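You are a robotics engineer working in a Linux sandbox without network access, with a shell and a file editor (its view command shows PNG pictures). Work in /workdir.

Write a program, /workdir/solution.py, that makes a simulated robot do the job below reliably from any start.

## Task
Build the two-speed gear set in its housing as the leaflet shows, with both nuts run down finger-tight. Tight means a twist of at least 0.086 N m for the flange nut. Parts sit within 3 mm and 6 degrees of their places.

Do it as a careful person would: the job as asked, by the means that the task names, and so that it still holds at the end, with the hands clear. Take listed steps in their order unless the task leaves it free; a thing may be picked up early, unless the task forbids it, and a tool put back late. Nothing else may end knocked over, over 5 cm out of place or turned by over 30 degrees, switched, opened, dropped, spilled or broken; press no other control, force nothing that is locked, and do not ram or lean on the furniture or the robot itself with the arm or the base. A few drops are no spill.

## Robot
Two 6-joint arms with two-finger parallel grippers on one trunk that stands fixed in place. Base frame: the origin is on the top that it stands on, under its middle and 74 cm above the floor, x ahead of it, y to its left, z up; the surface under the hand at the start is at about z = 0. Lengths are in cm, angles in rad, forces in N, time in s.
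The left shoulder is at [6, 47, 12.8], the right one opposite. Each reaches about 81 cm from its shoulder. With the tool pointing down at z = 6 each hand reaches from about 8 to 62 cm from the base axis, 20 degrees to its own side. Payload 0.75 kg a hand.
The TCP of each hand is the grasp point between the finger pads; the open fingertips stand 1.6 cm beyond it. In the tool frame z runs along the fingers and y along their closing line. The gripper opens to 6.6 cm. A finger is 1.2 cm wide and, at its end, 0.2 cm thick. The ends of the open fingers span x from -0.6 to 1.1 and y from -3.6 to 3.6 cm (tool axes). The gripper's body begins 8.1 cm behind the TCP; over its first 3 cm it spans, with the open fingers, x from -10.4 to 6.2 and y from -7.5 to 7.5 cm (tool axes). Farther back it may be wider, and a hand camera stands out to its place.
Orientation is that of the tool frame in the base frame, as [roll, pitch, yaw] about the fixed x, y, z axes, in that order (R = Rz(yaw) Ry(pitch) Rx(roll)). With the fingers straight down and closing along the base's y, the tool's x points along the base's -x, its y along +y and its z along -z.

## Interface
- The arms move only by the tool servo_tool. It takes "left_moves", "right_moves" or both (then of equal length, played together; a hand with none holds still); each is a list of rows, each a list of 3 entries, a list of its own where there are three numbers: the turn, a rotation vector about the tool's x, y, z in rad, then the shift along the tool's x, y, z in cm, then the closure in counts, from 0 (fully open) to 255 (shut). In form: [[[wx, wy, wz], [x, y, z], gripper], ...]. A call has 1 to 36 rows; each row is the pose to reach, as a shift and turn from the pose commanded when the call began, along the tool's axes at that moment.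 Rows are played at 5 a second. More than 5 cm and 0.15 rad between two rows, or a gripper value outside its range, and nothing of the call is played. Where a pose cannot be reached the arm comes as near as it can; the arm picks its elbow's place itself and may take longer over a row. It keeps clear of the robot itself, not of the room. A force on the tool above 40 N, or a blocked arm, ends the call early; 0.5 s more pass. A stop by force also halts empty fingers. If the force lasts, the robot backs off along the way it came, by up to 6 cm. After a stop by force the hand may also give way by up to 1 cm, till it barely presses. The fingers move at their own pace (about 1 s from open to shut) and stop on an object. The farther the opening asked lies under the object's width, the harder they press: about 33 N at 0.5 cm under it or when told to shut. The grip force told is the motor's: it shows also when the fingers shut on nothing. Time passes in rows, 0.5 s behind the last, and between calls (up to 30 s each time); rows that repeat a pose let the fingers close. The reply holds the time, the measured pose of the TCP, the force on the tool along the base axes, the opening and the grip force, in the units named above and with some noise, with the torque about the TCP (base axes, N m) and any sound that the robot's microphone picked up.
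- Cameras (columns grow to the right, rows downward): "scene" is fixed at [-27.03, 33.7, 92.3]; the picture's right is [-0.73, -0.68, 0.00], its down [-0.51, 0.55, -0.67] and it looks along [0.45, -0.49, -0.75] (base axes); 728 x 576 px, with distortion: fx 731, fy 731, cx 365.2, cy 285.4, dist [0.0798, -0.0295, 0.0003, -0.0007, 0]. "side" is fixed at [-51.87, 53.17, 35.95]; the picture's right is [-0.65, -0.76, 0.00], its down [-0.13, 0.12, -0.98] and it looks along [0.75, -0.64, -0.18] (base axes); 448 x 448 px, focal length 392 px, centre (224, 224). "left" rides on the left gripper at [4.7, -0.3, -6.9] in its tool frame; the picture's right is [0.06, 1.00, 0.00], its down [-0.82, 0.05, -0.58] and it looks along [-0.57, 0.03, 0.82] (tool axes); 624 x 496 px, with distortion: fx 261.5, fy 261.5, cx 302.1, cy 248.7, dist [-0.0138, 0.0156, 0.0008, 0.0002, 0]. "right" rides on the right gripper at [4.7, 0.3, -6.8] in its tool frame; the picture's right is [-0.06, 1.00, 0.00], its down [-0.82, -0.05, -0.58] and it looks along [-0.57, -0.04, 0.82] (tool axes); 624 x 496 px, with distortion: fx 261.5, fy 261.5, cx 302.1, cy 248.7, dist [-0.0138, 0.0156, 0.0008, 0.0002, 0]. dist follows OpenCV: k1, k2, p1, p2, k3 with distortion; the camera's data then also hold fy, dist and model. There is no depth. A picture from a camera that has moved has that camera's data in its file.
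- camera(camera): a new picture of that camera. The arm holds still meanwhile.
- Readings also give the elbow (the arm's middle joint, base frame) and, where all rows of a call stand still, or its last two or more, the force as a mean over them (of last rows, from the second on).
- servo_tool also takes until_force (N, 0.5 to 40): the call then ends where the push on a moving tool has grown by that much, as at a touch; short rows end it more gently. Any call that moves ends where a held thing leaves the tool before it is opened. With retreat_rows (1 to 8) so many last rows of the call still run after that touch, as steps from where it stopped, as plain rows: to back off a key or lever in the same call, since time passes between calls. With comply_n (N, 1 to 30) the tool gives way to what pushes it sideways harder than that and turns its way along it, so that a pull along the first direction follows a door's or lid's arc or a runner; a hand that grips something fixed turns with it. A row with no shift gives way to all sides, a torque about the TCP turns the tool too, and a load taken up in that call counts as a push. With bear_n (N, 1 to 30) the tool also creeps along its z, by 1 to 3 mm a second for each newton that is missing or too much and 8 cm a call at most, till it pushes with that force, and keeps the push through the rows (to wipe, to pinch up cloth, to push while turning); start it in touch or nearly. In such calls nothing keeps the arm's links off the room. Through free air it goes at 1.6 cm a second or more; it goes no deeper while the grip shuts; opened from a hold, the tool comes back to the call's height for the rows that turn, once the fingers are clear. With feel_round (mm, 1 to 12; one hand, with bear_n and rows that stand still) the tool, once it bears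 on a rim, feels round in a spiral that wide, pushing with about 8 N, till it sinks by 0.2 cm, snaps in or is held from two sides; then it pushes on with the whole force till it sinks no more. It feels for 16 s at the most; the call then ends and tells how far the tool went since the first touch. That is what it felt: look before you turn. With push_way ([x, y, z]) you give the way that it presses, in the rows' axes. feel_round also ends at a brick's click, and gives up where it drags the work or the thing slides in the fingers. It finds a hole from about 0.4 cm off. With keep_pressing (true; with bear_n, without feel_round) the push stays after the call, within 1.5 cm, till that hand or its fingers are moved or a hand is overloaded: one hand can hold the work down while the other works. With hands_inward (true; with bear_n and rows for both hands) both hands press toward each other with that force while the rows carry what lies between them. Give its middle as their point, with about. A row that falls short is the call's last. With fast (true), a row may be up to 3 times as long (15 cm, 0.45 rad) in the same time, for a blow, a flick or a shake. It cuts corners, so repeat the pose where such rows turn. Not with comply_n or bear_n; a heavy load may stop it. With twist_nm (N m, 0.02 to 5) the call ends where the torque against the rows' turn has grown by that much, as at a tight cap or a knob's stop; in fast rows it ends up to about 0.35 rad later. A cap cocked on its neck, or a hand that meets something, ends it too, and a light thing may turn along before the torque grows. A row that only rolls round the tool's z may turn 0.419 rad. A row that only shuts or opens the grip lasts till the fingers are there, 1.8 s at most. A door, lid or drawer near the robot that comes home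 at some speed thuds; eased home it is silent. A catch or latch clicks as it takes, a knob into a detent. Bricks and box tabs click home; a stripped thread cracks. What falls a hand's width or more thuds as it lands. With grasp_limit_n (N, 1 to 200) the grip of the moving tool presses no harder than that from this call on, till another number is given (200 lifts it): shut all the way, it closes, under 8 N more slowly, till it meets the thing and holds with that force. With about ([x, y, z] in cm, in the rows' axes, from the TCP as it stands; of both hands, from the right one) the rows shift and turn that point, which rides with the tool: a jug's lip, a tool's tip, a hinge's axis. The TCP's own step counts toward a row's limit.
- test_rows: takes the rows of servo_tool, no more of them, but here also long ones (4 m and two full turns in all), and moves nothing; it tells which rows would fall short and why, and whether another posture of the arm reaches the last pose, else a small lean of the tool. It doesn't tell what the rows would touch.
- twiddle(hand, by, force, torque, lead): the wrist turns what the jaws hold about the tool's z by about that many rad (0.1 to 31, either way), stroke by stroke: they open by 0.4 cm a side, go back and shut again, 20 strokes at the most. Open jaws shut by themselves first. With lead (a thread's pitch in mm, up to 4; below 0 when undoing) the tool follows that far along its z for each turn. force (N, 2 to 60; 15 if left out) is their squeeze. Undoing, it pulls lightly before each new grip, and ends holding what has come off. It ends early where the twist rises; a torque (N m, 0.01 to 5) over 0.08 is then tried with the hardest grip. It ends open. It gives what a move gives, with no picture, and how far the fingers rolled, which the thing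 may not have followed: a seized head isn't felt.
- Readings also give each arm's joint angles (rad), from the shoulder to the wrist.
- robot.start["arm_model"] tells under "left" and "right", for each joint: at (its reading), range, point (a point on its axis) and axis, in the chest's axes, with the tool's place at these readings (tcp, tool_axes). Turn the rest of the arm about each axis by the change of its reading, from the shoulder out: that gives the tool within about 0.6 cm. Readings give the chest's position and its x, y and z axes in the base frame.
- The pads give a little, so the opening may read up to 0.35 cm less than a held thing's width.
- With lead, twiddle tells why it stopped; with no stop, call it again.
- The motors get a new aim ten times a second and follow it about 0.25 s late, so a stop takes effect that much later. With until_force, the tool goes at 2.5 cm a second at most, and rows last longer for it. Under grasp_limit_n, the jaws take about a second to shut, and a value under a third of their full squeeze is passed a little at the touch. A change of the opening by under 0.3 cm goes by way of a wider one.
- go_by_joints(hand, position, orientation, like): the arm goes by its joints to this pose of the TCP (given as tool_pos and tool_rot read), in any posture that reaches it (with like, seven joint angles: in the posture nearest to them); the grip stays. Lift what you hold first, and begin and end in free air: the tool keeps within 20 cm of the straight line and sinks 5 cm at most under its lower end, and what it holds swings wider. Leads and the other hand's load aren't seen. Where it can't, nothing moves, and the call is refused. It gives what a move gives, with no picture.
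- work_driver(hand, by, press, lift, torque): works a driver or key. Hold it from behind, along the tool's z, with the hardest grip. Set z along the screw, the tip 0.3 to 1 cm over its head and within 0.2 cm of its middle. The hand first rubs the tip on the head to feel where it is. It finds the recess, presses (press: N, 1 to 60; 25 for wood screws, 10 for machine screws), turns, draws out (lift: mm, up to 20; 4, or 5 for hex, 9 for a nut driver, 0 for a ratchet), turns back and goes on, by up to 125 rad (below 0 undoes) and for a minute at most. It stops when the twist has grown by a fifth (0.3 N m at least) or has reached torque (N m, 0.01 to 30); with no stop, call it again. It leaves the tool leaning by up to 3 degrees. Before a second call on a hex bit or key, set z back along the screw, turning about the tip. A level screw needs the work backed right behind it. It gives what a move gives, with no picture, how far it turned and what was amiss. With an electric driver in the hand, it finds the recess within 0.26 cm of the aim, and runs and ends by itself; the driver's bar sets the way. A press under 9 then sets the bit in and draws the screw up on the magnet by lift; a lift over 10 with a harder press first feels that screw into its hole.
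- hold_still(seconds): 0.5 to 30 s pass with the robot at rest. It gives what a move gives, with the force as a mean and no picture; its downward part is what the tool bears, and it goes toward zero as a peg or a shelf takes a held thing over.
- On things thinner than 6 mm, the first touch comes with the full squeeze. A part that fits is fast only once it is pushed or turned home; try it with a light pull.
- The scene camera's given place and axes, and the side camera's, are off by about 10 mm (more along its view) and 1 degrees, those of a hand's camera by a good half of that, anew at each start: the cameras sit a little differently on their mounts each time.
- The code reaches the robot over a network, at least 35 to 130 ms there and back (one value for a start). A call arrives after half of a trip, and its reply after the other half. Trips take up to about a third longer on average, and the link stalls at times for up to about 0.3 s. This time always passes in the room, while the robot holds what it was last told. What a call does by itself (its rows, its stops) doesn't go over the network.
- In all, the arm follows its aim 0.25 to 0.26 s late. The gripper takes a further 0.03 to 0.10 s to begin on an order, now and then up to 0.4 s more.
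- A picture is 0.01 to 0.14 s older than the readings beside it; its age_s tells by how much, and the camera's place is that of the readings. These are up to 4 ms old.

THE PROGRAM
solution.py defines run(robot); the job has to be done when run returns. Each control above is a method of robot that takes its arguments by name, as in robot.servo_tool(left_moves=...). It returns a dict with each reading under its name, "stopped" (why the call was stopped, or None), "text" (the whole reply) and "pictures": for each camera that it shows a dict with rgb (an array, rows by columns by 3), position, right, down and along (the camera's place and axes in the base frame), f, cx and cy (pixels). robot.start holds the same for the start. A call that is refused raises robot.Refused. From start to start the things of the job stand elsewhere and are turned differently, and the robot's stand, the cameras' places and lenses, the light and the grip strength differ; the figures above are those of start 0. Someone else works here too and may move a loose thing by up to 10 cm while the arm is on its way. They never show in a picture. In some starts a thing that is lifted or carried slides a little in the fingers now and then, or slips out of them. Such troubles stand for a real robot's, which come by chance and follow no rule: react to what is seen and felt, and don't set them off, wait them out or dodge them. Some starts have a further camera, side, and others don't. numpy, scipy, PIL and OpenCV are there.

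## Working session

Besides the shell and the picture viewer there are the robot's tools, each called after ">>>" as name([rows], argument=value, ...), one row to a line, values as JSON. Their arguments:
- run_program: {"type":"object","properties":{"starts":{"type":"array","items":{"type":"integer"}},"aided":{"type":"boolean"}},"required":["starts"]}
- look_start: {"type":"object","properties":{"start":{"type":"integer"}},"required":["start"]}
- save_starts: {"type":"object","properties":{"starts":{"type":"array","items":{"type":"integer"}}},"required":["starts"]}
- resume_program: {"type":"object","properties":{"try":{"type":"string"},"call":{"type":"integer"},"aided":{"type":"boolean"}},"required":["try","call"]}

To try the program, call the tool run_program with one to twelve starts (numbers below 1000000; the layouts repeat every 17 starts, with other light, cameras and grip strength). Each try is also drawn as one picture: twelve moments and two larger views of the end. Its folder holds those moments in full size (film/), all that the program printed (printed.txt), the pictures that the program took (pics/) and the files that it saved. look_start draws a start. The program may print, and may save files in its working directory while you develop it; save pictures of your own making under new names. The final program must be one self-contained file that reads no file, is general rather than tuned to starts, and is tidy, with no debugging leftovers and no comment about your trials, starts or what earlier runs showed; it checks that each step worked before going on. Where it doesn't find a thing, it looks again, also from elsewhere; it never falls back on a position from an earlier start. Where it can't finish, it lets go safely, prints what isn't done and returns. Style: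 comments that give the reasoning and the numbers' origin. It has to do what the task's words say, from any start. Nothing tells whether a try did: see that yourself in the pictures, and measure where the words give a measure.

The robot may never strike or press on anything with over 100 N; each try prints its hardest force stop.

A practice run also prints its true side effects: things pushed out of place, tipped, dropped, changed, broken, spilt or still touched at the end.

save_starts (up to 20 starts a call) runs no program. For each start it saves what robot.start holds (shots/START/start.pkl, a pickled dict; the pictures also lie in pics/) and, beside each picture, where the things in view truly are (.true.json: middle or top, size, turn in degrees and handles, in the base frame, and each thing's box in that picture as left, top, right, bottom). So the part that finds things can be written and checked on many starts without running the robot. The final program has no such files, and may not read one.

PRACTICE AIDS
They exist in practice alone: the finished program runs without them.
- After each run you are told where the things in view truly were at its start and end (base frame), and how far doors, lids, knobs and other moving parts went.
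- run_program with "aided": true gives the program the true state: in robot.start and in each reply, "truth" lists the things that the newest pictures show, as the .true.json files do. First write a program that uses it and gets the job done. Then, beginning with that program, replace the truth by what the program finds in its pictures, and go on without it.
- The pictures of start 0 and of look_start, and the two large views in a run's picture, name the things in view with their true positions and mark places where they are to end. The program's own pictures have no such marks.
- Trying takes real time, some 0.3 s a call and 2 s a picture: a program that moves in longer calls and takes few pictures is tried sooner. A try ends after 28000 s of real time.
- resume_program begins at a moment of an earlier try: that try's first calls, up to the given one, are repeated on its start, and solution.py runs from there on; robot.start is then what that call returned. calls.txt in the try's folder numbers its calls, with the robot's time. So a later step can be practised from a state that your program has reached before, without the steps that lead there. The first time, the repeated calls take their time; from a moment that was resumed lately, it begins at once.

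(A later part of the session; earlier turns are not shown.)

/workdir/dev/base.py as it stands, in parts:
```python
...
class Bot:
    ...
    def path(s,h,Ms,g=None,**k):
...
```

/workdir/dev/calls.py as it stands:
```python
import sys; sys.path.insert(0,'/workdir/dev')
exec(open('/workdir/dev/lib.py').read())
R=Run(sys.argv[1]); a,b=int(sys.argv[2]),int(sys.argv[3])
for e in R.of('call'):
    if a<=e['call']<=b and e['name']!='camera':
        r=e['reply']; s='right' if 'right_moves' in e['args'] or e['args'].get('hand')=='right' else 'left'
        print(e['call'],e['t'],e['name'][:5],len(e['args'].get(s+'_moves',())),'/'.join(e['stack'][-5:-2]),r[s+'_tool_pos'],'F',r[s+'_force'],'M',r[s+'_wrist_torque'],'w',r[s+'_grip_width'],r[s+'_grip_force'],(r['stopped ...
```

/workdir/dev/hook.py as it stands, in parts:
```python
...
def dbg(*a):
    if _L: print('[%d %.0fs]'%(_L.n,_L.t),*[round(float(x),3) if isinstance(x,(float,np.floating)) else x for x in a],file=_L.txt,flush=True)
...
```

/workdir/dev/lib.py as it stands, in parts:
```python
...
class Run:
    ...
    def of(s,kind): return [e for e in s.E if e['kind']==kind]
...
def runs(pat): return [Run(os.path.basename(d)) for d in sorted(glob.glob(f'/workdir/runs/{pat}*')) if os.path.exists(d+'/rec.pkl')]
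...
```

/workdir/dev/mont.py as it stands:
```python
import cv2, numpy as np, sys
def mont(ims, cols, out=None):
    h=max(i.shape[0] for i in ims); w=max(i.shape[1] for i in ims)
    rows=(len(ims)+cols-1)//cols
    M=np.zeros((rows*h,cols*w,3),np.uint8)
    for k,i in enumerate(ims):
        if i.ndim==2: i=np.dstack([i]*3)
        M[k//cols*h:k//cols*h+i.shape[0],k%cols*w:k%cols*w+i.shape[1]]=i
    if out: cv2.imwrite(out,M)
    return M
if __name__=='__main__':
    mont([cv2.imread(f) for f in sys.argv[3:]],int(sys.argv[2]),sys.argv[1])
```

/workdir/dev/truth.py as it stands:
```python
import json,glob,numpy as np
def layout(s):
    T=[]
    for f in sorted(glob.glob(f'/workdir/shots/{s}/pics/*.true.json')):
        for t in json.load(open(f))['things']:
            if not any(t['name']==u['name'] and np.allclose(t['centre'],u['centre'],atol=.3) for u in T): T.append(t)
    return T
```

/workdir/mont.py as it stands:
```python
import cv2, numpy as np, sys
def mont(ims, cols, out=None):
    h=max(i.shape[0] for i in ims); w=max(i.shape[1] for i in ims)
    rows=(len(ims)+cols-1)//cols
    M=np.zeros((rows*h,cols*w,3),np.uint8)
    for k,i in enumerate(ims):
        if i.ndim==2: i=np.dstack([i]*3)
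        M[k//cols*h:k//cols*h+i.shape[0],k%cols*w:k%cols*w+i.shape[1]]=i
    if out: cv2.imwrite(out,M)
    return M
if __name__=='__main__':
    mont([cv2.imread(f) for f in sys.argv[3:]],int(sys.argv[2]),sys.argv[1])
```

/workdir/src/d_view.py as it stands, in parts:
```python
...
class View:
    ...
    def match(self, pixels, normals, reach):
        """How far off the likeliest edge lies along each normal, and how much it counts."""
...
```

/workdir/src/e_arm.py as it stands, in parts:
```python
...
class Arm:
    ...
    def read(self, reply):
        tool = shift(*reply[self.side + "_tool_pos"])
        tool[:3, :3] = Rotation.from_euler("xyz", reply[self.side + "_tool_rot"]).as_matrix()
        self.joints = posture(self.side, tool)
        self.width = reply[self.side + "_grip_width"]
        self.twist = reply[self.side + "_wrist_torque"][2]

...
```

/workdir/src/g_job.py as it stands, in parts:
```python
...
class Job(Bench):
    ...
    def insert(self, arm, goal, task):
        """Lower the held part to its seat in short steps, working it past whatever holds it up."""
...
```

```bash
cd /workdir; W=150 ./lg 025_start0 | sed -n '/STATE 0/,$p' | grep -v "sight\|fly" | head -150
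```

```text
[56 118s] STATE 0
[56 118s] STEP ball bearing right 0.306 pitch 0.0 place 90.024
[59 124s] examine [(0.88, 133, ([ 0.37, -6.78, 0.05, -0. , 0. , 0. ]))]
[59 124s] TROUBLE the ball bearing has moved ['ball bearing [33.7, 12.5] z[0.0, 1.0] tilt0 yaw6.0', 'ball bearing [39.9, -5.4] z[0.0, 1.0] tilt0 yaw16
[59 124s] STEP ball bearing right 0.326 pitch 0.0 place 90.024
[61 127s] examine [(0.94, 144, ([-0. , -0.05, 0. , 0.01, -0. , -0. ]))]
[63 130s] examine [(0.95, 131, ([ 0.03, -0.01, 0.04, -0. , -0. , -0. ]))]
[63 130s] grasp off [1.0 -2.1 0.3 -3.5 2.2 -4.8]
[64 131s] gripped 3.08 [2.2 -0.5 -0.2 -3.0 2.9 4.8]
[67 135s] held 0.965 114 [-0.0 0.2 0.2 -0.2 0.1 -0.0] 3.08 ERR [6.0 0.7 0.6] tilt1 yaw0
[68 138s] bring 2.7 [0.3 -0.3 0.3 -5.7 2.0 -1.2] 3.08
[69 138s] held 0.982 114 [-0.0 -0.1 0.1 -3.4 0.3 -0.0] 3.08 ERR [6.0 0.9 0.2] tilt1 yaw0
[70 140s] bring 1.85 [0.2 0.3 1.3 -1.0 0.5 -1.6] 3.08
[71 140s] held 0.97 101 [-0.1 0.2 -0.2 8.2 3.2 0.0] 3.08 ERR [5.3 0.6 0.3] tilt0 yaw0
[74 143s] seated 0.975 122 [-0.1 -0.6 0.4 -4.0 1.1 -1.4] ERR [5.3 0.4 0.4] tilt0 yaw0
[74 143s] TRUTH ['ball bearing [31.0, -7.9] z[1.9, 2.9] tilt0 yaw53.0']
[74 143s] STATE 1
[74 143s] STEP ball bearing right 1.155 pitch 0.0 place 60.024
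[76 146s] examine [(0.87, 141, ([ 0.08, 0.04, 0.18, 0. , -0. , -0. ]))]
[78 148s] examine [(0.89, 133, ([ 0.02, -0.04, 0.04, 0. , 0. , 0. ]))]
[78 148s] grasp off [1.4 0.1 0.3 -0.2 -4.5 -0.7]
[79 149s] gripped 3.08 [1.3 -0.4 -0.3 0.9 4.4 0.7]
[82 155s] held 0.851 114 [0.0 0.0 1.9 3.4 16.4 -0.0] 3.08 ERR [5.6 1.5 -0.6] tilt0 yaw0
[83 157s] bring 2.7 [-0.1 0.3 -0.5 2.9 3.3 1.4] 3.08
[84 157s] held 0.964 112 [0.5 -0.2 0.6 -5.6 -20.3 -0.0] 3.08 ERR [5.8 1.1 -0.1] tilt1 yaw0
[85 159s] bring 1.85 [-0.5 0.3 3.5 -3.0 -1.1 1.4] 3.08
[86 159s] held 0.941 101 [-0.3 0.1 -0.3 3.7 10.3 0.0] 3.08 ERR [5.7 0.8 -0.6] tilt0 yaw0
[89 162s] seated 0.984 123 [0.2 0.3 0.2 -1.2 4.3 1.4] ERR [5.7 1.4 0.2] tilt0 yaw0
[89 162s] TRUTH ['ball bearing [31.0, -12.1] z[1.9, 2.9] tilt0 yaw62.0']
[89 162s] STATE 2
[89 162s] STEP input shaft left 1.318 pitch 0.3 place -74.976
[92 169s] examine [(0.76, 184, ([-0.02, 0.04, 0.02, 0.01, 0.01, 0.6 ]))]
[94 172s] examine [(0.84, 204, ([ 0. , 0.04, 0.03, 0.01, -0. , -1.03]))]
[94 172s] grasp off [-3.1 -0.7 1.3 -5.2 2.7 -9.2]
[95 173s] grasp off [-0.1 0.3 -0.3 -0.5 -0.4 -2.3]
[96 175s] gripped 1.08 [0.2 0.1 0.4 -0.4 -0.0 2.4]
[99 180s] held 0.801 171 [1.0 -0.3 0.6 -4.6 -12.9 0.2] 1.08 ERR [5.5 1.7 1.2] tilt1 yaw-0
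[100 183s] bring 3.2 [1.1 1.9 -2.5 3.3 3.5 5.8] 1.08
[101 183s] held 0.784 171 [-0.1 0.1 -0.0 1.6 0.9 -1.4] 1.08 ERR [5.5 1.5 0.7] tilt0 yaw0
[102 184s] bring 2.35 [3.8 -2.7 5.5 -11.4 -10.5 2.7] 1.08
[103 190s] wiggle 2.401 [1.9 -0.4 5.2 -3.4 -6.3 2.1] 1.08
[104 190s] held 0.805 174 [-3.1 4.9 0.5 68.0 44.0 -1.9] 1.08 ERR [5.9 1.4 0.7] tilt4 yaw0
[104 190s] held 0.793 174 [-3.1 4.9 0.6 67.6 43.7 -2.2] 1.08 ERR [5.8 1.5 0.7] tilt4 yaw0
[105 193s] bring 3.328 [0.4 0.8 -1.2 5.0 1.6 0.2] 1.08
[106 194s] bring 2.478 [1.0 -1.1 5.3 -3.0 -2.7 -1.7] 1.08
[107 199s] wiggle 2.511 [-0.0 0.3 0.9 -0.0 -1.1 4.0] 1.08
[108 199s] held 0.833 168 [0.1 -0.4 0.1 -6.8 -1.9 -5.8] 1.08 ERR [5.1 2.2 1.2] tilt0 yaw-0
[109 201s] bring 1.768 [1.3 -0.6 3.4 -3.2 -1.8 0.4] 1.08
[110 201s] held 0.828 169 [-0.1 0.1 0.2 -1.4 -0.6 -0.3] 1.08 ERR [5.8 2.3 1.1] tilt0 yaw0
[113 205s] seated 0.828 203 [0.3 0.3 0.7 0.8 -0.1 14.2] ERR [5.8 2.1 0.7] tilt0 yaw1
[113 205s] TRUTH ['input shaft [31.0, -8.0] z[2.0, 10.2] tilt0 yaw-15.0']
[113 205s] STATE 3
[113 205s] STEP output shaft left 2.368 pitch 0.45 place -74.976
[115 209s] examine [(0.81, 140, ([-0. , 0.04, 0.03, 0.01, 0.01, 0. ]))]
[117 211s] examine [(0.73, 140, ([-0.03, -0.04, 0.03, 0. , 0. , -0. ]))]
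[117 211s] grasp off [-0.8 -0.5 0.5 3.0 -2.5 7.5]
[118 213s] gripped 1.08 [0.4 -1.2 -0.1 -1.4 -2.2 -8.1]
[121 219s] held 0.805 118 [0.1 -0.5 1.6 -12.0 -3.0 0.0] 1.08 ERR [5.3 2.1 1.2] tilt1 yaw0
[122 221s] bring 3.2 [-0.8 -0.4 -3.2 1.5 1.1 0.9] 1.08
[123 221s] held 0.788 118 [-0.2 0.1 0.3 -1.9 -1.9 -0.0] 1.08 ERR [5.3 2.0 1.0] tilt0 yaw0
[124 223s] bring 2.35 [1.0 -0.5 5.0 0.6 -7.8 -1.0] 1.08
[125 228s] wiggle 2.353 [0.7 -0.0 -0.6 1.9 -0.5 0.1] 1.08
[126 228s] held 0.815 108 [0.1 0.2 0.2 -0.4 -5.0 -0.0] 1.08 ERR [5.5 2.6 1.3] tilt0 yaw0
[127 230s] bring 1.7 [1.9 -1.0 4.8 -4.8 -10.2 1.0] 1.08
[128 235s] wiggle 1.7 [1.9 -1.6 4.9 -5.5 -10.9 0.1] 1.08
[129 235s] held 0.778 108 [-1.5 1.9 0.1 27.4 20.3 0.1] 1.08 ERR [5.4 2.8 1.7] tilt2 yaw0
[129 235s] held 0.778 108 [-1.5 1.9 0.1 27.1 20.1 0.1] 1.08 ERR [5.4 2.8 1.7] tilt2 yaw0
[130 238s] bring 2.476 [0.3 0.5 -0.7 1.5 -0.1 -0.3] 1.08
[131 239s] bring 1.7 [1.1 -0.9 4.8 -2.8 -2.9 -2.0] 1.08
[132 244s] wiggle 1.7 [1.9 -1.6 5.2 -3.9 -7.5 -0.5] 1.08
[133 244s] held 0.735 102 [-1.6 1.4 0.1 19.2 22.5 -0.1] 1.08 ERR [5.7 2.5 1.8] tilt2 yaw0
[134 246s] bring 2.479 [0.5 0.0 -1.4 0.2 2.4 0.1] 1.08
[135 248s] bring 1.7 [1.5 -0.6 4.8 -3.7 -9.7 -1.0] 1.08
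[136 253s] wiggle 1.7 [1.8 -1.6 4.9 -6.3 -8.5 -2.5] 1.08
[137 253s] held 0.777 94 [-2.1 2.1 0.0 31.2 31.2 -0.0] 1.08 ERR [5.2 3.2 1.6] tilt3 yaw0
[137 253s] held 0.789 95 [-2.1 2.1 -0.1 32.2 32.8 -0.0] 1.08 ERR [5.2 3.1 1.6] tilt3 yaw0
[138 256s] bring 2.48 [-0.0 -0.8 -1.4 2.3 2.9 -2.7] 1.08
[139 257s] bring 1.7 [0.8 -1.0 4.3 -3.3 -0.1 -2.8] 1.08
[140 257s] held 0.81 84 [0.0 0.1 -0.1 2.5 0.2 -0.0] 1.08 ERR [4.9 2.5 1.3] tilt1 yaw0
[143 260s] seated 0.893 131 [0.0 0.7 1.7 -2.5 -7.1 -3.5] ERR [5.7 2.5 1.7] tilt0 yaw0
[143 260s] TRUTH ['output shaft [31.0, -12.1] z[2.0, 10.2] tilt0 yaw-41.0']
[143 260s] STATE 4
[143 260s] STEP small drive gear left 1.845 pitch 0.3 place 75.835
[145 265s] examine [(0.8, 136, ([ 0.12, 0.08, 0.28, -0. , 0. , -0.01]))]
[147 268s] examine [(0.65, 138, ([ 0.03, -0. , -0. , -0. , -0. , 0. ]))]
[147 268s] grasp off [0.1 -0.4 -0.1 2.9 -0.0 -0.0]
[148 269s] gripped 3.7 [-0.1 0.5 0.1 2.4 1.4 0.9]
[152 278s] held 0.888 125 [0.1 -0.1 1.1 -0.1 4.3 -2.1] 3.7 ERR [5.4 1.3 2.2] tilt0 yaw0
[153 280s] bring 10.5 [-1.5 0.5 2.2 -0.2 1.5 1.4] 3.7
[154 280s] held 0.888 125 [0.0 0.0 0.2 -1.0 0.4 -0.2] 3.7 ERR [5.6 1.0 2.4] tilt0 yaw-0
[155 282s] bring 9.65 [0.2 0.8 2.2 0.0 -0.3 1.4] 3.7
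[156 283s] bring 9.018 [0.3 0.4 0.5 -2.1 -0.3 0.4] 3.7
[157 285s] bring 8.218 [0.1 -0.2 0.9 -2.0 -0.3 0.2] 3.7
[158 286s] bring 7.458 [-0.1 0.2 1.0 2.0 0.7 0.0] 3.7
[159 288s] bring 6.707 [-0.1 0.2 -1.4 0.2 -0.1 2.2] 3.7
[160 290s] bring 5.717 [-0.1 0.1 -1.5 0.4 0.0 1.0] 3.7
[161 292s] bring 4.717 [-0.0 -0.0 0.2 2.9 -0.6 4.3] 3.7
[162 293s] bring 3.887 [0.2 0.3 -0.1 3.2 -0.4 0.7] 3.7
[163 294s] bring 3.2 [0.7 1.0 5.2 6.5 -6.5 3.4] 3.7
[164 300s] wiggle 3.218 [1.1 0.5 4.7 5.4 -1.8 -5.7] 3.7
[165 300s] held 0.758 91 [-0.1 0.0 -0.1 -1.1 7.0 -5.7] 3.7 ERR [5.7 0.8 2.2] tilt0 yaw-1
[166 304s] bring 4.019 [0.5 -0.2 -0.3 0.4 -0.2 -3.9] 3.7
[167 305s] bring 3.2 [0.7 -0.3 5.1 2.7 -4.3 0.1] 3.7
[168 310s] wiggle 3.214 [1.1 0.6 5.0 7.5 -5.2 -0.5] 3.7
[169 310s] held 0.711 90 [-0.1 -0.2 -0.3 -4.9 7.2 -2.2] 3.7 ERR [6.0 1.3 1.8] tilt0 yaw-0
[169 310s] held 0.711 90 [-0.1 -0.2 -0.6 -3.6 6.8 -2.6] 3.7 ERR [6.0 1.3 1.6] tilt0 yaw-0
[173 338s] bring 3.982 [8.2 -19.9 6.3 -10.1 -10.8 -17.5] 3.7
[174 341s] bring 3.2 [11.3 -18.8 8.6 -2.3 -21.2 -31.3] 3.7
[175 345s] >> servo_tool ['left hand out of reach, approached as far as the arm can: row 16 (row 16: joint 6 at its end (1 is at the shoulder); short 
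[175 345s] wiggle 3.555 [9.2 -21.8 6.1 3.0 -13.2 -73.5] 3.7
[176 345s] held 0.21 119 [-2.6 -1.4 -0.3 -37.3 60.0 14.9] 3.7 ERR [5.4 1.6 0.2] tilt65 yaw24
[176 345s] held 0.26 131 [15.8 7.5 -0.3 116.0 -188.5 -41.9] 3.7 ERR [12.6 -15.3 0.2] tilt65 yaw21
[177 350s] bring 4.452 [12.8 -1.7 -1.7 7.1 -36.5 -37.6] 3.7
[178 352s] bring 3.602 [13.4 -1.2 7.3 5.8 -46.9 -26.2] 3.7
[179 354s] >> servo_tool ['stops so far: 1, the hardest at 40 N', 'stopped in row 12 (left hand): the force on the tool passed its limit at 40 N (the 
[179 354s] wiggle 3.832 [14.3 3.1 5.3 6.2 -42.2 69.4] 3.7
[180 354s] held 0.234 107 [0.0 -0.9 0.1 -5.2 20.2 5.4] 3.7 ERR [7.4 -0.6 0.7] tilt67 yaw27
[180 354s] held 0.272 103 [-0.0 -1.9 -4.6 109.5 -155.2 408.0] 3.7 ERR [5.2 -0.7 -4.2] tilt67 yaw-10
[181 359s] >> servo_tool ['stops so far: 1, the hardest at 40 N']
[181 359s] bring 4.701 [3.6 -0.8 12.8 -9.6 -25.1 4.6] 3.7
[182 361s] >> servo_tool ['stops so far: 1, the hardest at 40 N']
[182 361s] bring 3.851 [2.1 -0.9 9.9 -12.1 -16.1 9.8] 3.7
[183 367s] >> servo_tool ['stops so far: 1, the hardest at 40 N']
[183 367s] wiggle 4.346 [3.9 -0.8 13.0 -9.3 -26.3 -1.6] 3.7
[184 367s] held 0.28 93 [-2.7 -1.6 0.3 -60.4 100.9 11.9] 3.7 ERR [6.2 1.2 1.0] tilt69 yaw28
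[184 367s] held 0.293 82 [-2.5 -1.7 1.6 -67.8 120.3 6.8] 3.7 ERR [6.4 1.0 2.3] tilt69 yaw28
[185 371s] >> servo_tool ['stops so far: 1, the hardest at 40 N']
[185 371s] bring 5.997 [1.5 0.3 13.2 -26.6 -20.3 6.3] 3.7
[186 373s] >> servo_tool ['stops so far: 1, the hardest at 40 N']
[186 373s] bring 5.147 [2.0 -1.1 14.4 -18.8 -20.6 4.7] 3.7
[187 379s] >> servo_tool ['stops so far: 1, the hardest at 40 N']
[187 379s] wiggle 6.089 [0.3 0.3 4.4 -16.2 -14.0 6.5] 3.7
[188 379s] held 0.239 113 [0.4 -0.1 -0.0 10.0 -12.8 -6.1] 3.7 ERR [7.9 1.4 1.9] tilt69 yaw29
[188 379s] held 0.32 100 [-3.7 -2.2 -7.9 -74.7 124.7 11.7] 3.7 ERR [4.4 0.8 -6.1] tilt69 yaw30
[189 383s] >> servo_tool ['stops so far: 1, the hardest at 40 N']
[189 383s] bring 6.896 [-6.3 24.5 -5.0 -17.2 -10.1 8.5] 3.7
[190 386s] >> servo_tool ['stops so far: 1, the hardest at 40 N']
[190 386s] bring 6.046 [-5.8 22.6 3.9 -25.7 -9.2 5.0] 3.7
[191 391s] >> servo_tool ['stops so far: 1, the hardest at 40 N']
[191 391s] wiggle 5.932 [-5.0 22.5 6.5 -29.5 -6.8 3.2] 3.7
[192 391s] held 0.252 115 [-2.7 -1.6 -0.2 -53.1 92.0 12.1] 3.7 ERR [5.6 1.7 1.0] tilt70 yaw-30
[192 391s] held 0.261 119 [-1.9 -1.1 3.4 -205.6 346.2 14.5] 3.7 ERR [7.9 3.5 4.0] tilt70 yaw-30
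[193 396s] >> servo_tool ['stops so far: 1, the hardest at 40 N']
[193 396s] bring 6.735 [5.7 49.7 -6.4 -27.6 2.6 5.7] 3.7
[194 400s] >> servo_tool ['stops so far: 1, the hardest at 40 N']
[194 400s] bring 5.885 [5.8 48.4 -3.3 -29.5 -1.3 -0.3] 3.7
[195 403s] >> servo_tool ['stops so far: 1, the hardest at 40 N']
[195 403s] bring 4.707 [6.2 45.8 -2.8 -31.6 2.9 10.7] 3.7
[196 407s] >> servo_tool ['stops so far: 1, the hardest at 40 N']
[196 407s] bring 3.58 [5.1 42.7 2.4 -35.7 3.3 -0.9] 3.7
```

```bash
cd /workdir && W=150 ./lg 025_start2 | sed -n '/STATE 1/,$p' | grep -v "fly" | head -60
```

```text
[64 125s] STATE 1
[64 125s] STEP ball bearing left 1.727 pitch 0.3 place -60.101
[67 132s] examine [(0.85, 134, ([-0.04, -0.02, -0.03, -0. , 0. , 0. ]))]
[69 134s] examine [(0.95, 127, ([-0.01, -0. , -0.01, 0. , 0. , 0. ]))]
[69 134s] grasp off [-1.0 0.0 -0.8 -1.3 -4.5 -7.4]
[70 136s] gripped 3.06 [0.7 -0.4 1.1 -3.1 -3.5 7.5]
[73 141s] sight 0.86 178 [-0.1 0.5 0.2 2.7 1.4 0.1]
[73 141s] held 0.957 116 [0.4 -0.3 0.5 -1.0 -0.1 -0.0] 3.06 ERR [-0.8 3.0 -0.8] tilt0 yaw0
[74 144s] bring 2.7 [-0.5 0.6 -0.5 0.8 0.8 -3.4] 3.06
[75 144s] sight 0.869 145 [-0.2 0.2 0.2 3.0 1.6 -0.8]
[75 144s] held 0.974 116 [0.1 -0.1 -0.1 -0.7 -0.8 -0.0] 3.06 ERR [-0.9 2.6 -0.1] tilt0 yaw0
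[76 145s] bring 1.85 [0.2 -0.5 3.9 -5.5 -3.6 4.4] 3.06
[77 151s] wiggle 1.743 [1.1 -1.5 5.0 -6.0 -8.7 -0.2] 3.06
[78 151s] sight 0.831 142 [-0.3 0.4 0.3 2.8 1.9 -1.2]
[78 151s] held 0.971 104 [-0.3 0.1 0.2 5.9 9.5 0.0] 3.06 ERR [-1.0 2.4 -0.5] tilt0 yaw0
[79 152s] bring 2.552 [-1.1 0.4 -0.7 1.4 3.7 2.4] 3.06
[80 154s] bring 1.702 [1.0 -1.2 5.5 -4.9 -4.2 -0.1] 3.06
[81 159s] wiggle 1.751 [1.2 -1.0 5.1 -4.1 -6.8 -2.7] 3.06
[82 159s] sight 0.831 142 [-0.1 0.4 0.2 2.5 2.5 -1.0]
[82 159s] held 0.971 104 [-0.1 0.0 0.1 0.9 1.4 0.0] 3.06 ERR [-1.5 2.7 -0.3] tilt0 yaw0
[83 161s] bring 2.566 [-0.9 0.4 -0.8 1.7 3.4 7.2] 3.06
[84 162s] bring 1.716 [0.6 -1.0 5.8 -6.3 -3.7 5.1] 3.06
[85 167s] wiggle 1.794 [0.8 -0.9 5.2 -3.0 -7.6 3.5] 3.06
[86 167s] sight 0.819 149 [-0.1 0.3 0.1 3.0 2.0 -0.6]
[86 167s] held 0.971 104 [-0.0 0.0 0.0 -0.1 0.2 0.0] 3.06 ERR [-1.6 2.9 -0.3] tilt1 yaw0
[87 169s] bring 2.572 [-0.4 0.2 -1.2 3.3 7.2 2.0] 3.06
[88 170s] bring 1.722 [1.2 -1.7 5.8 -6.1 -6.4 4.9] 3.06
[89 176s] wiggle 1.8 [1.3 -1.4 5.1 -4.1 -6.9 -1.5] 3.06
[90 176s] sight 0.851 141 [0.1 -0.0 0.4 3.0 2.0 -0.7]
[90 176s] held 0.971 104 [0.0 -0.0 -0.0 -0.1 0.1 0.0] 3.06 ERR [-1.0 2.8 -0.3] tilt1 yaw0
[91 177s] bring 2.567 [-0.0 0.7 -0.4 2.7 0.4 5.5] 3.06
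[92 179s] bring 1.717 [1.1 -1.6 5.5 -7.0 -3.6 4.5] 3.06
[93 184s] wiggle 1.765 [1.7 -1.4 5.2 -6.8 -11.4 1.1] 3.06
[94 184s] sight 0.803 147 [0.1 0.3 0.3 3.0 2.6 -1.2]
[94 184s] held 0.971 104 [-0.0 0.0 0.0 0.5 0.1 0.0] 3.06 ERR [-1.0 3.0 -0.2] tilt1 yaw0
[95 186s] bring 2.577 [-1.0 0.5 -0.3 -1.1 6.3 0.3] 3.06
[96 188s] bring 1.727 [-0.1 -0.9 5.4 -4.5 0.1 0.4] 3.04
[97 193s] wiggle 1.763 [0.2 -1.3 5.2 -5.1 -5.2 -1.4] 3.04
[98 193s] sight 0.792 149 [-0.1 0.3 0.2 3.0 2.0 -0.6]
[98 193s] held 0.971 102 [0.1 -0.1 -0.0 -5.7 -9.3 -0.0] 3.04 ERR [-1.2 3.0 -0.4] tilt1 yaw0
[99 195s] bring 2.565 [0.1 0.5 -0.8 0.5 -1.3 7.6] 3.06
[100 196s] bring 1.715 [1.4 -1.0 5.7 -5.4 -8.4 6.1] 3.06
[101 201s] wiggle 1.781 [0.6 -1.6 5.0 -3.0 -6.0 -0.3] 3.06
[102 201s] sight 0.837 141 [-0.2 0.3 0.2 3.0 2.2 -1.1]
[102 201s] held 0.971 104 [-0.1 0.1 0.1 7.5 12.1 0.0] 3.06 ERR [-1.5 2.8 -0.4] tilt1 yaw0
[103 203s] bring 2.565 [-0.6 1.1 0.2 -0.6 1.0 2.3] 3.06
[104 205s] bring 1.715 [0.4 -0.4 5.6 -2.2 -3.9 1.0] 3.06
[105 210s] wiggle 1.776 [0.9 -0.1 5.2 -2.1 -3.9 1.1] 3.06
[106 210s] sight 0.81 147 [-0.0 0.3 0.1 3.2 2.5 -1.1]
[106 210s] held 0.971 104 [0.0 0.0 -0.0 -0.0 -0.4 -0.0] 3.06 ERR [-1.1 3.0 -0.3] tilt0 yaw0
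[107 212s] bring 2.573 [-0.2 -0.0 -0.1 1.4 2.4 1.7] 3.06
[108 213s] bring 1.723 [1.9 -1.1 6.8 -4.2 -8.2 1.7] 3.06
[109 219s] wiggle 1.901 [0.1 -1.9 3.9 -5.9 -7.2 -2.3] 3.04
[110 219s] sight 0.815 146 [-0.0 0.3 0.3 2.6 2.2 -0.6]
[110 219s] held 0.971 102 [0.0 -0.0 -0.0 0.3 -0.5 -0.0] 3.04 ERR [-0.9 2.6 -0.3] tilt1 yaw0
[111 220s] bring 2.571 [-0.1 0.7 -0.6 -0.6 4.8 2.0] 3.06
[112 222s] bring 1.721 [1.9 -0.2 5.2 -6.1 -5.7 -0.3] 3.04
[113 227s] wiggle 1.744 [1.7 -0.2 5.2 -5.9 -9.4 1.0] 3.06
[114 227s] sight 0.829 140 [-0.2 0.3 0.1 2.9 1.9 -1.1]
[114 227s] held 0.971 104 [-0.0 0.0 0.0 0.2 1.9 0.0] 3.06 ERR [-1.6 2.6 -0.2] tilt1 yaw0
```

```bash
cd /workdir && cat > sm <<'E'
#!/usr/bin/env python3
# compact per-step summary of a run
import sys,re,glob
for pat in sys.argv[1:]:
  for d in sorted(glob.glob(f'/workdir/runs/{pat}*')):
    print('==',d.split('/')[-1]); out=''
    for l in open(d+'/dbg.txt'):
        m=re.match(r'\[(\d+) (\d+)s\] +(\S+) ?(.*)',l)
        if not m: continue
        n,t,k,r=m.groups(); num=lambda s:[float(x) for x in re.findall(r'-?\d+\.?\d*(?:e[-+]\d+)?',s)]; v=num(r)
        if k=='STATE': print(out); out=f'#{r}@{n},{t}s'
        elif k=='STEP': out+=' '+re.sub(r' \d.*','',r).replace(' left','/L').replace(' right','/R').replace(' ','_')+' c%.1f p%.2f h%.0f'%tuple(v[-3:])
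        elif k=='examine': out+=' e%s'%(('%.2f'%v[0])[1:] if v else '-')
        elif k=='held': out+=' H%s'%('%.2f'%v[0])[1:]+('(%.0f,%.0f,%.0f|%.0f,%.0f,%.0f)'%tuple(v[2:8]) if max(map(abs,v[2:5]))>1.5 or max(map(abs,v[5:8]))>30 else '')
        elif k=='sight' and v[0]<.75: out+=' s%.2f'%v[0]
        elif k=='bring' and (v[3]>2.7 or abs(v[1])+abs(v[2])>4): out+=' b%.2f'%(v[0]+v[3]/10)
        elif k=='wiggle': out+=' W%.2f'%(v[0]+v[3]/10)
        elif k=='seated': out+=' S%s(%.1f,%.1f,%.1f|%.0f,%.0f)'%(('%.2f'%v[0])[1:],*v[2:7])
        elif k=='stroke': out+=' t%.1f/%.2f'%(v[0],v[2])
        elif k=='nut': out+=' z%.2f'%v[1]
        elif k=='TROUBLE': out+=f' !!{n} '+r.split(' [')[0]+';'
        elif k in('EXC','>>') or k.isupper() and k!='TRUTH': out+=f' <{n} {k} {r[:130]}>'
    print(out)
E
chmod +x sm; ./sm 025_start3 025_start1; python dev/calls.py 025_start0 76 81
```

```text
== 025_start3

#0@45,100s ball_bearing/L c0.5 p0.00 h75 e.83 e.93 H.91 H.93 H.93 S.93(-0.1,0.2,0.2|1,6)
#1@61,122s ball_bearing/L c0.5 p0.00 h-105 e.92 e.85 H.96 H.96 H.92(1,1,0|86,-83,0) H.93(1,1,0|100,-97,0) b2.09 H.94(0,0,0|66,-63,0) H.94(1,1,0|76,-73,0) b2.11 H.95(0,0,0|47,-41,0) H.98(0,1,0|71,-64,1) S.98(-0.4,0.1,0.3|10,27)
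#2@80,152s input_shaft/L c0.3 p0.00 h-75 e.84 e.82 H.79 H.78 b2.14 H.85(-0,3,1|40,4,-1) H.85(-0,3,1|39,4,1) b2.17 W2.17 H.87(0,3,0|39,-2,3) H.87(0,3,0|39,-2,3) b2.17 W2.18 H.86(-0,4,0|55,1,-5) H.86(-0,4,0|55,1,-4) b2.18 W2.16 H.87(-0,4,0|56,2,-15) H.87(-0,3,1|45,3,-25) b2.11 H.88 S.89(0.1,0.2,1.7|-2,1)
#3@110,204s output_shaft/L c0.3 p0.00 h-90 e.85 e.77 H.84 H.82 H.83 S.75(0.7,-0.2,0.1|-3,-2)
#4@127,227s small_drive_gear/L c0.4 p0.00 h-75 e.77 e.83 H.86 H.87 H.81 S.78(0.2,-0.2,1.1|0,0)
#5@150,259s large_driven_gear/R c0.5 p0.00 h71 e.85 e.88 H.80 H.84 b4.54 W3.93 H.89(0,0,0|42,2,1) H.92(0,0,1|42,8,-348) b3.53 H.92 S.90(0.3,0.5,0.2|-2,-7)
#6@176,301s spacer_sleeve/R c1.2 p0.15 h90 e.84 e.80 H.76 H.79 H.80 S.91(-0.3,-0.2,0.7|3,-14)
#7@198,333s shift_collar/R c0.4 p0.00 h75 e.82 e.83 H.95 H.93 H.89 S.79(0.2,0.1,0.4|-5,4)
#8@219,362s shift_fork/R c0.6 p0.00 h-45 e.86 e.91 H.90 H.89 H.90 S.86(-0.8,-0.1,-0.0|15,-21)
#9@234,386s shift_rail/L c0.3 p0.00 h-45 e.73 e.84 H.83 H.79 H.88 S.82(-0.3,-0.4,1.3|-13,-2)
#10@256,418s large_drive_gear/R c0.7 p0.15 h94 e.88 e.83 H.74 H.74 b6.88 H.78 S.79(0.2,-0.5,0.0|-2,-3)
#11@276,447s small_driven_gear/L c0.9 p0.00 h-81 e.79 e.85 H.85 H.79 b6.91 H.77 S.74(-0.1,-0.5,0.6|-4,6)
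#12@296,477s bearing_plate/R c1.7 p0.00 h-90 e.94 e.74 H.71 H.68 H.75 b10.45 W9.77 H.74 b8.57 H.69 H.69 S.71(-0.7,-0.3,-0.6|7,-6)
#13@316,513s ball_bearing/L c0.4 p0.00 h-60 e.86 e.89 H.95 H.94 b9.27 H.96(0,-0,0|-40,-66,0) H.96(0,-0,0|-41,-69,0) b9.27 H.90(0,-0,0|-32,-59,0) H.91(1,-0,-0|-38,-72,0) b9.28 H.91(0,-0,-0|-33,-61,0) H.91(1,-0,-1|-47,-89,0) b9.19 H.92 S.88(0.3,0.3,-0.2|9,-6)
#14@339,543s ball_bearing/L c0.4 p0.00 h-75 e.85 e.89 H.90 H.91 b9.16 H.87 S.91(0.5,0.1,-0.2|-2,4)
#15@355,565s flange_nut/L c0.9 p0.00 h-60 e.88 e.95 H.74 H.94 b10.41 t5.2/0.00 z10.29 t5.2/0.03 z10.16 t5.2/0.00 z10.02 t5.2/0.03 z9.91 t5.2/0.00 z9.77 t5.2/0.01 z9.65 t5.2/-0.05 z9.53 <418 >> servo_tool ['stopped in row 12 (left hand): the torque grew by the amount asked; the commanded pose is now the measured one']> t1.5/0.19 S.00(0.0,-0.4,-0.3|-10,-14)
#16@422,689s flange_nut/R c1.1 p0.00 h60 e.90 e.92 H.84 H.98 b10.44 t5.2/0.00 s0.72 z10.22 t5.2/0.01 z10.18 t5.2/0.00 z10.06 t5.2/0.04 s0.74 z9.91 t5.2/-0.01 z9.79 t5.2/0.01 z9.67 t5.2/0.01 z9.55 <484 >> servo_tool ['stopped in row 12 (right hand): the torque grew by the amount asked; the commanded pose is now the measured one']> t1.6/0.26 S.93(0.2,-0.1,0.4|1,-13)
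#17@488,805s
== 025_start1

#0@43,92s ball_bearing/L c0.5 p0.00 h75 e.94 e.91 H.89 H.97 H.97 S.00(0.3,-0.2,-0.2|-2,8)
#1@58,112s ball_bearing/L c0.5 p0.00 h-105 e.95 e.87 H.94 H.95 H.96 S.97(0.2,-0.2,-0.4|5,4)
#2@73,135s input_shaft/L c0.3 p0.00 h-75 e.76 e.80 H.73 H.73 H.76 S.69(0.1,-0.1,-0.9|7,-1)
#3@90,159s output_shaft/L c0.3 p0.00 h-90 e.76 e.66 H.76(2,-0,0|-2,-29,-0) H.73 b2.01 H.73 S.77(0.2,-0.2,0.5|0,-7)
#4@107,183s small_drive_gear/L c0.4 p0.00 h-75 e.68 e.73 H.65 H.65 H.66 H.66 H.64 H.62 S.70(0.2,-0.3,0.2|-12,-4)
#5@130,218s large_driven_gear/R c0.4 p0.00 h69 e.87 !!133 the large driven gear has moved; large_driven_gear/R c0.7 p0.00 h69 e.82 e.92 H.84 H.84 H.92 S.87(0.2,-1.1,0.1|-1,-9)
#6@154,258s spacer_sleeve/R c1.1 p0.15 h90 e.91 e.93 H.86 H.75 b4.87 H.87(-1,0,1|3,31,0) H.84(-3,0,3|-5,16,0) S.90(-0.3,-0.5,0.9|0,-11)
#7@175,290s shift_collar/R c0.5 p0.00 h75 e.79 e.80 H.83 H.84 b7.40 W6.74 H.82 b4.91 H.84 S.74(1.1,-0.5,-1.8|23,-30)
#8@199,327s shift_fork/R c0.8 p0.00 h60 e.83 e.85 H.80 H.82 H.79 S.86(0.2,-0.5,0.4|0,10)
#9@214,352s shift_rail/L c0.3 p0.00 h-45 e.72 e.73 H.67 H.58(0,0,2|6,-4,0) H.70 H.67(-1,0,2|-7,-6,0) b3.49 H.62 H.00(5,-5,2|-97,-97,1) b3.62 W3.64 H.20 H.75 b3.56 H.00 H.79(14,-14,14|-315,-314,3) b4.54 b4.51 W4.50 H.78(2,-3,0|-8,-10,0) b4.62 b4.61 W4.58 H.70(0,-0,-0|33,33,-0) H.74(3,-3,1|-26,-26,0) b4.53 W4.52 H.68 H.00(0,0,-7|-8,-3,0) b3.78 W3.78 H.88 b3.75 W3.75 H.90 b3.70 b3.69 W3.68 H.88 b3.65 W3.66 H.00 b3.66 b3.63 W3.62 H.83 b3.60 W3.59 H.90 b3.61 W3.60 H.94 H.88 S.77(1.7,0.8,-0.5|1,-17)
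#10@282,493s large_drive_gear/R c0.7 p0.15 h75 e.82 e.82 H.71 H.71 H.74 b7.94 W7.86 H.75 b7.96 W7.95 H.75 b6.88 H.79 S.76(0.1,0.2,-0.0|-11,-1)
#11@310,544s small_driven_gear/L c0.6 p0.00 h-92 e.79 e.84 H.71 H.70(2,-1,-0|-10,-21,2) H.72 H.86 S.86(-0.2,-0.1,1.0|-3,-22)
#12@330,574s bearing_plate/R c1.1 p0.15 h90 e.93 e.66 H.71 H.68 H.70 H.64 b8.62 H.67 H.67 S.70(-0.7,0.5,-0.9|24,10)
#13@348,604s ball_bearing/L c0.7 p0.00 h-60 e.92 e.91 H.91 s0.75 H.98 b9.16 H.91 S.83(-0.2,0.1,1.5|10,-10)
#14@365,629s ball_bearing/L c0.8 p0.00 h-75 e.90 e.90 H.86 H.88 b9.15 H.86 S.86(-0.4,0.1,-0.6|-4,-8)
#15@381,652s flange_nut/L c0.8 p0.00 h-60 e.94 e.96 H.76 H.87 b10.42 t5.2/0.00 z10.35 t5.2/0.01 z10.22 t5.2/-0.03 z10.11 t5.2/0.01 z9.98 t5.2/-0.03 z9.84 t5.2/-0.01 z9.73 t5.2/0.02 z9.57 <443 >> servo_tool ['stopped in row 12 (left hand): the torque grew by the amount asked; the commanded pose is now the measured one']> t1.5/0.26 S.99(-0.2,0.1,0.9|2,3)
#16@447,766s flange_nut/R c0.9 p0.00 h60 e.94 e.96 H.97 H.00 b10.48 t5.2/0.00 z10.36 t5.2/-0.01 z10.21 t5.2/-0.02 s0.72 z10.16 t5.2/0.01 z9.95 t5.2/0.00 z9.83 t5.2/0.01 z9.69 t5.2/0.00 z9.55 <510 >> servo_tool ['stopped in row 11 (right hand): the torque grew by the amount asked; the commanded pose is now the measured one']> t1.4/0.22 S.93(0.0,-0.2,0.5|-5,-8)
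#17@514,888s
77 148.4 servo 8 fetch/pick/move [39.85, -5.81, 2.0] F [0.6, 1.8, 2.4] M [-0.03, 0.11, -0.09] w 4.78 0.1 
79 149.4 servo 1 do/fetch/pick [39.8, -5.91, 1.73] F [3.9, 4.0, 0.6] M [0.15, 0.0, 0.0] w 3.08 32.5 
80 151.2 servo 6 fetch/pick/move [39.82, -5.93, 3.85] F [-0.3, 1.2, -5.1] M [0.06, -0.06, -0.02] w 3.08 32.4 
81 155.0 servo 16 travel/fly/move [31.46, -12.18, 5.96] F [1.5, 0.1, 1.9] M [-0.03, 0.1, 0.03] w 3.08 33.0 
```

```bash
cd /workdir && cat > t.py <<'E'
import sys; sys.path.insert(0,'/workdir/dev')
exec(open('/workdir/dev/lib.py').read())
from collections import defaultdict
S=defaultdict(list); TT=defaultdict(float)
for R in runs('025'):
    last={}; t0=0
    for e in R.of('call'):
        k='/'.join([s for s in e['stack'] if s not in('do','fetch','play','follow','move','travel')]); 
        if R.name[-1] in '13': TT[k]+=(e['t']-t0)/2
        t0=e['t']
        if e['name']!='servo_tool': continue
        r=e['reply']; s='right' if 'right_moves' in e['args'] else 'left'
        p=np.array(r[s+'_tool_pos'])
        if 'grip' in e['stack']: S[k].append(np.r_[p-last[s],e['args'][s+'_moves'][0][1]])
        last[s]=p
for k,v in S.items():
    v=np.array(v)*10; print(k,len(v),v.mean(0),v.std(0),np.sort(v[:,2])[[0,1,2,-3,-2,-1]])
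print(np.round(np.array(S['pick/grip'])*10,1)[:20])
for k in sorted(TT,key=TT.get)[::-1][:18]: print(k,round(TT[k]))
E
python t.py
```

```text
pick/grip 41 [-0.151  0.105 -0.295 -2.749  0.123 -4.775] [0.362 0.516 0.565 1.944 2.185 3.506] [-2.7 -1.6 -1.   0.1  0.5  1.1]
release/grip 39 [-0.013 -0.046  0.056 -1.561 -0.472 -9.098] [0.958 0.905 1.467 2.816 2.105 3.985] [-6.5 -1.8 -1.2  2.7  2.7  3. ]
screw/grip 56 [ 0.145  0.127  0.061  0.464 -0.481 -0.077] [0.536 0.369 0.189 1.344 1.316 2.669] [-0.3 -0.3 -0.3  0.3  0.7  0.8]
[[  0.1  -0.7  -0.1  -4.2   1.4  -6.7]
 [ -0.5  -1.   -2.7  -1.6  -3.  -10.5]
 [ -0.3  -0.1   0.    2.   -0.7  -3.2]
 [ -0.5   0.5  -1.   -4.7   2.   -7.1]
 [  0.3  -0.3  -0.2  -0.7   2.8  -8.3]
 [ -0.3   0.3  -0.1  -3.6   1.3  -4.8]
 [ -0.3  -0.2  -0.3  -3.3   0.4  -3.9]
 [  0.2   0.   -0.1  -2.1   2.2  -4.5]
 [ -0.1  -0.2  -0.2   2.2  -1.7  -1.9]
 [ -0.5  -0.1  -0.1  -3.8  -1.   -3.7]
 [  0.2   0.1  -0.1  -3.4  -2.1  -6.1]
 [ -0.5  -0.5  -0.1  -5.1   2.   -4.3]
 [  0.2   0.4   0.1  -2.    1.    3.1]
 [ -0.3   0.   -0.1  -1.1   3.4  -5.9]
 [ -0.2   0.2   0.1  -2.7  -2.2  -5.5]
 [  0.1   0.7  -0.4  -3.4  -0.1  -3. ]
 [ -0.3  -0.2  -0.7  -3.5  -0.1  -7.1]
 [  0.2   0.1  -0.4  -5.9   0.2  -8.2]
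 [  0.   -0.3  -0.3  -3.4  -1.9  -2.4]
 [ -0.2   0.2  -0.1  -0.    3.7  -6. ]]
insert/bring 140
pick/fly 93
screw/roll 92
pick 82
screw 64
insert/hover/fly 58
insert/wiggle 51
calibrate/fly 49
search/fly 38
screw/grip 36
insert/hover/bring 32
release 27
release/grip 27
pick/grip 21
screw/hover/fly 11
hook/hover/fly 5
screw/hover/bring 4
fly 4
```

```bash
cd /workdir && python dev/bias.py 025 | cut -c1-130; ./lg 025_start0 | sed -n '/STATE 3/,/^.170/p' | grep "sight" | head -30;  C=2 python dev/show.py 025_start0 1.5 0,0,624,496 154 165
```

```text
('BEARING', 'held', '025_start0') 6 [0.24 0.38 0.07 0.15 0.96 0.87] [0.2 0.3 0.4]
('BEARING', 'held', '025_start1') 12 [-0.01  0.2  -0.19 -0.12  0.92  0.83] [0.3 0.2 0.4]
('BEARING', 'held', '025_start2') 16 [-0.02  0.04 -0.29  0.12  0.97  0.82] [0.3 0.3 0.2]
('BEARING', 'held', '025_start3') 17 [0.26 0.11 0.   0.19 0.93 0.92] [0.4 0.2 0.5]
('BEARING', 'rel', '025_start0') 2 [0.4  0.02 0.33 0.43 0.98 0.83] [0.6 0.1 0.2]
('BEARING', 'rel', '025_start1') 4 [ 0.05  0.21 -0.3   0.6   0.92  0.82] [0.1 0.2 0.9]
('BEARING', 'rel', '025_start2') 1 [0.41 0.5  0.33 0.15 0.98 0.78] [0. 0. 0.]
('BEARING', 'rel', '025_start3') 4 [ 0.22 -0.18 -0.03  0.93  0.92  0.9 ] [0.4 0.2 0.3]
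('COLLAR', 'held', '025_start1') 4 [0.06 0.16 0.3  0.38 0.83 0.92] [0.2 0.1 0.3]
('COLLAR', 'held', '025_start3') 3 [ 0.08 -0.05  0.19 -0.31  0.93  0.91] [0.1 0.3 0.3]
('COLLAR', 'rel', '025_start1') 1 [-1.21  0.12 -1.64  4.45  0.66  0.93] [0. 0. 0.]
('COLLAR', 'rel', '025_start3') 1 [0.37 0.35 0.39 0.5  0.77 0.92] [0. 0. 0.]
('FORK', 'held', '025_start1') 3 [ 0.   -0.19 -0.09  0.33  0.8   0.93] [0.2 0.2 0.7]
('FORK', 'held', '025_start3') 3 [ 0.38  0.23  0.   -0.53  0.89  0.93] [0.2 0.4 0.3]
('FORK', 'rel', '025_start1') 1 [ 0.53  0.06  1.12 -0.43  0.82  0.86] [0. 0. 0.]
('FORK', 'rel', '025_start3') 1 [0.14 0.63 0.09 0.58 0.86 0.88] [0. 0. 0.]
('INPUT_SHAFT', 'held', '025_start0') 5 [ 0.5  -0.08  1.18  0.42  0.8   0.89] [0.4 0.2 0.2]
('INPUT_SHAFT', 'held', '025_start1') 3 [ 0.15  0.07 -0.76  0.36  0.72  0.82] [0.3 0.1 0.4]
('INPUT_SHAFT', 'held', '025_start3') 7 [ 0.49 -0.24  1.61 -0.39  0.85  0.88] [0.2 0.3 0.4]
('INPUT_SHAFT', 'rel', '025_start0') 1 [ 0.71 -0.53  0.77  0.04  0.83  0.94] [0. 0. 0.]
('INPUT_SHAFT', 'rel', '025_start1') 1 [ 0.16 -0.19 -1.07  0.46  0.69  0.82] [0. 0. 0.]
('INPUT_SHAFT', 'rel', '025_start3') 1 [ 0.96 -0.19  1.84  0.14  0.88  0.91] [0. 0. 0.]
('LARGE_DRIVE', 'held', '025_start1') 5 [-0.49  0.23 -0.45  0.35  0.75  0.97] [0.3 0.2 0.2]
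('LARGE_DRIVE', 'held', '025_start3') 3 [-0.05 -0.31 -0.23  0.32  0.74  0.94] [0.2 0.1 0.1]
('LARGE_DRIVE', 'rel', '025_start1') 1 [-0.57 -0.03 -0.02  0.7   0.76  0.9 ] [0. 0. 0.]
('LARGE_DRIVE', 'rel', '025_start3') 1 [ 0.29 -0.49  0.05  0.26  0.79  0.94] [0. 0. 0.]
('LARGE_DRIVEN', 'held', '025_start1') 3 [ 0.17 -0.17 -0.08 -0.25  0.84  0.91] [0.2 0.2 0.4]
('LARGE_DRIVEN', 'held', '025_start3') 4 [ 0.12 -0.2  -0.29  0.05  0.88  0.9 ] [0.3 0.5 0.3]
('LARGE_DRIVEN', 'rel', '025_start1') 1 [-0.24 -0.19  0.18  0.55  0.87  0.95] [0. 0. 0.]
('LARGE_DRIVEN', 'rel', '025_start3') 1 [0.03 0.51 0.22 0.44 0.89 0.89] [0. 0. 0.]
('NUT', 'held', '025_start1') 4 [-37.43 -67.97   7.44   0.71   0.89   0.97] [38.  68.1 11.3]
('NUT', 'held', '025_start3') 4 [-35.81 -68.83   6.88   0.44   0.82   0.96] [35.6 69.1  9.9]
('NUT', 'rel', '025_start1') 2 [ 58.33 -52.12   1.01   0.6    0.96   0.98] [58.1 52.1  0.1]
('NUT', 'rel', '025_start3') 2 [ 66.2  -41.11   0.11   1.17   0.97   0.98] [66.6 41.1  0.4]
('OUTPUT_SHAFT', 'held', '025_start0') 7 [ 1.33 -0.19  1.51 -0.64  0.79  0.96] [0.2 0.2 0.2]
('OUTPUT_SHAFT', 'held', '025_start1') 3 [ 0.12  0.13  0.58 -0.87  0.73  0.89] [0.3 0.1 0.4]
('OUTPUT_SHAFT', 'held', '025_start3') 3 [-0.35  0.09 -0.72  0.19  0.82  0.89] [0.4 0.3 0.1]
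('OUTPUT_SHAFT', 'rel', '025_start0') 1 [ 1.28 -0.47  1.94  0.56  0.89  0.94] [0. 0. 0.]
('OUTPUT_SHAFT', 'rel', '025_start1') 1 [-0.53  0.34  0.88  0.49  0.75  0.86] [0. 0. 0.]
('OUTPUT_SHAFT', 'rel', '025_start3') 1 [-0.23 -0.24 -0.06  0.23  0.75  0.93] [0. 0. 0.]
('PLATE', 'held', '025_start1') 3 [ 0.27 -0.6   0.64 -0.15  0.68  1.  ] [0.4 0.2 0.6]
('PLATE', 'held', '025_start3') 4 [-0.83  0.45  0.7  -0.47  0.73  0.98] [0.5 0.2 0.4]
('PLATE', 'rel', '025_start1') 1 [ 0.42 -0.58  1.34  0.52  0.67  0.95] [0. 0. 0.]
('PLATE', 'rel', '025_start3') 1 [ 0.19 -0.32  0.35  0.14  0.76  0.95] [0. 0. 0.]
('RAIL', 'held', '025_start1') 16 [ 1.24 -0.74  2.07 -0.18  0.85  0.91] [1.1 0.6 5.7]
('RAIL', 'held', '025_start3') 3 [ 0.17 -0.29 -0.23 -0.24  0.77  0.93] [0.5 0.3 0.3]
('RAIL', 'rel', '025_start1') 1 [ 0.66 -2.01  2.15  0.53  0.77  0.87] [0. 0. 0.]
('RAIL', 'rel', '025_start3') 1 [ 0.48 -0.02  2.21  0.56  0.82  0.93] [0. 0. 0.]
('SLEEVE', 'held', '025_start1') 3 [ 0.1  -0.05 -0.18  1.08  0.81  0.98] [0.8 0.3 0.8]
('SLEEVE', 'held', '025_start3') 3 [ 0.03  0.33 -0.12 -0.24  0.79  0.94] [0.5 0.5 0.5]
('SLEEVE', 'rel', '025_start1') 1 [ 0.97 -0.39  1.09  0.76  0.89  0.94] [0. 0. 0.]
('SLEEVE', 'rel', '025_start3') 1 [0.8  0.39 0.88 0.88 0.91 0.94] [0. 0. 0.]
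('SMALL_DRIVE', 'held', '025_start0') 15 [  0.91   0.02   1.58 -51.56   0.28   0.87] [2.  4.5 3.6]
('SMALL_DRIVE', 'held', '025_start1') 3 [ 0.06 -0.09 -0.2   0.61  0.63  0.83] [0.  0.4 0.1]
('SMALL_DRIVE', 'held', '025_start3') 3 [ 0.02 -0.    0.77 -0.41  0.83  0.91] [0.1 0.3 0.3]
('SMALL_DRIVE', 'rel', '025_start1') 1 [ 0.27 -0.35  0.24  0.99  0.69  0.88] [0. 0. 0.]
('SMALL_DRIVE', 'rel', '025_start3') 1 [ 0.43 -0.27  1.18  0.03  0.77  0.88] [0. 0. 0.]
('SMALL_DRIVEN', 'held', '025_start1') 3 [-0.22 -0.   -0.57 -0.29  0.72  0.96] [0.1 0.4 0.4]
('SMALL_DRIVEN', 'held', '025_start3') 3 [ 0.02  0.17 -0.02 -0.33  0.8   0.94] [0.3 0.2 0.3]
('SMALL_DRIVEN', 'rel', '025_start1') 1 [0.63 0.21 1.   1.59 0.83 0.92] [0. 0. 0.]
('SMALL_DRIVEN', 'rel', '025_start3') 1 [0.41 0.49 0.64 0.53 0.74 0.9 ] [0. 0. 0.]
[121 219s] sight 0.977 215 [0.3 -0.2 -0.1 1.4 1.7 -0.7]
[123 221s] sight 0.977 213 [0.1 -0.2 -0.0 0.7 1.4 -0.7]
[126 228s] sight 0.956 205 [0.1 0.0 -0.3 1.4 1.5 -1.0]
[129 235s] sight 0.935 200 [0.1 -0.4 -0.3 1.1 1.6 -1.1]
[133 244s] sight 0.959 193 [0.0 0.0 -0.2 1.4 1.0 -1.0]
[137 253s] sight 0.925 186 [0.2 -0.1 -0.2 1.7 1.2 -0.6]
[140 257s] sight 0.948 174 [0.2 -0.1 -0.2 1.8 1.3 -0.9]
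[143 260s] sight 0.942 241 [0.1 -0.3 0.0 1.6 1.2 -0.2]
[152 278s] sight 0.945 309 [0.0 0.4 0.1 -2.1 0.1 -0.7]
[154 280s] sight 0.921 302 [-0.4 0.1 0.1 -1.1 -0.5 -0.8]
[165 300s] sight 0.915 189 [-0.2 0.2 0.0 -1.6 -0.1 -0.1]
[169 310s] sight 0.917 193 [-0.1 0.2 -0.1 -2.0 0.2 1.0]
[176 345s] sight 0.855 235 [-0.6 0.2 -0.1 -2.2 -0.5 -0.6]
[180 354s] sight 0.862 203 [-0.4 0.2 0.3 -2.2 -0.9 1.5]
[184 367s] sight 0.892 240 [-0.6 0.2 0.3 -0.8 0.2 1.5]
[188 379s] sight 0.893 253 [-0.1 0.2 -1.5 -3.6 -1.0 -1.1]
[192 391s] sight 0.849 259 [-0.3 -0.1 -0.5 -1.9 1.3 1.9]
[199 416s] sight 0.798 247 [-1.1 -0.0 5.0 5.8 6.2 10.1]
[202 425s] sight 0.848 297 [-1.4 1.1 -0.1 -2.5 -1.1 1.1]
[205 435s] sight 0.837 295 [-1.4 1.2 -0.1 -3.1 -1.0 2.2]
[209 446s] sight 0.894 284 [-0.7 0.3 0.3 -1.6 -0.5 -0.8]
[213 456s] sight 0.796 265 [-0.6 0.2 0.1 -1.0 -1.2 -0.8]
[216 461s] sight 0.81 268 [-0.8 0.2 0.5 -0.5 -1.6 -1.2]
```

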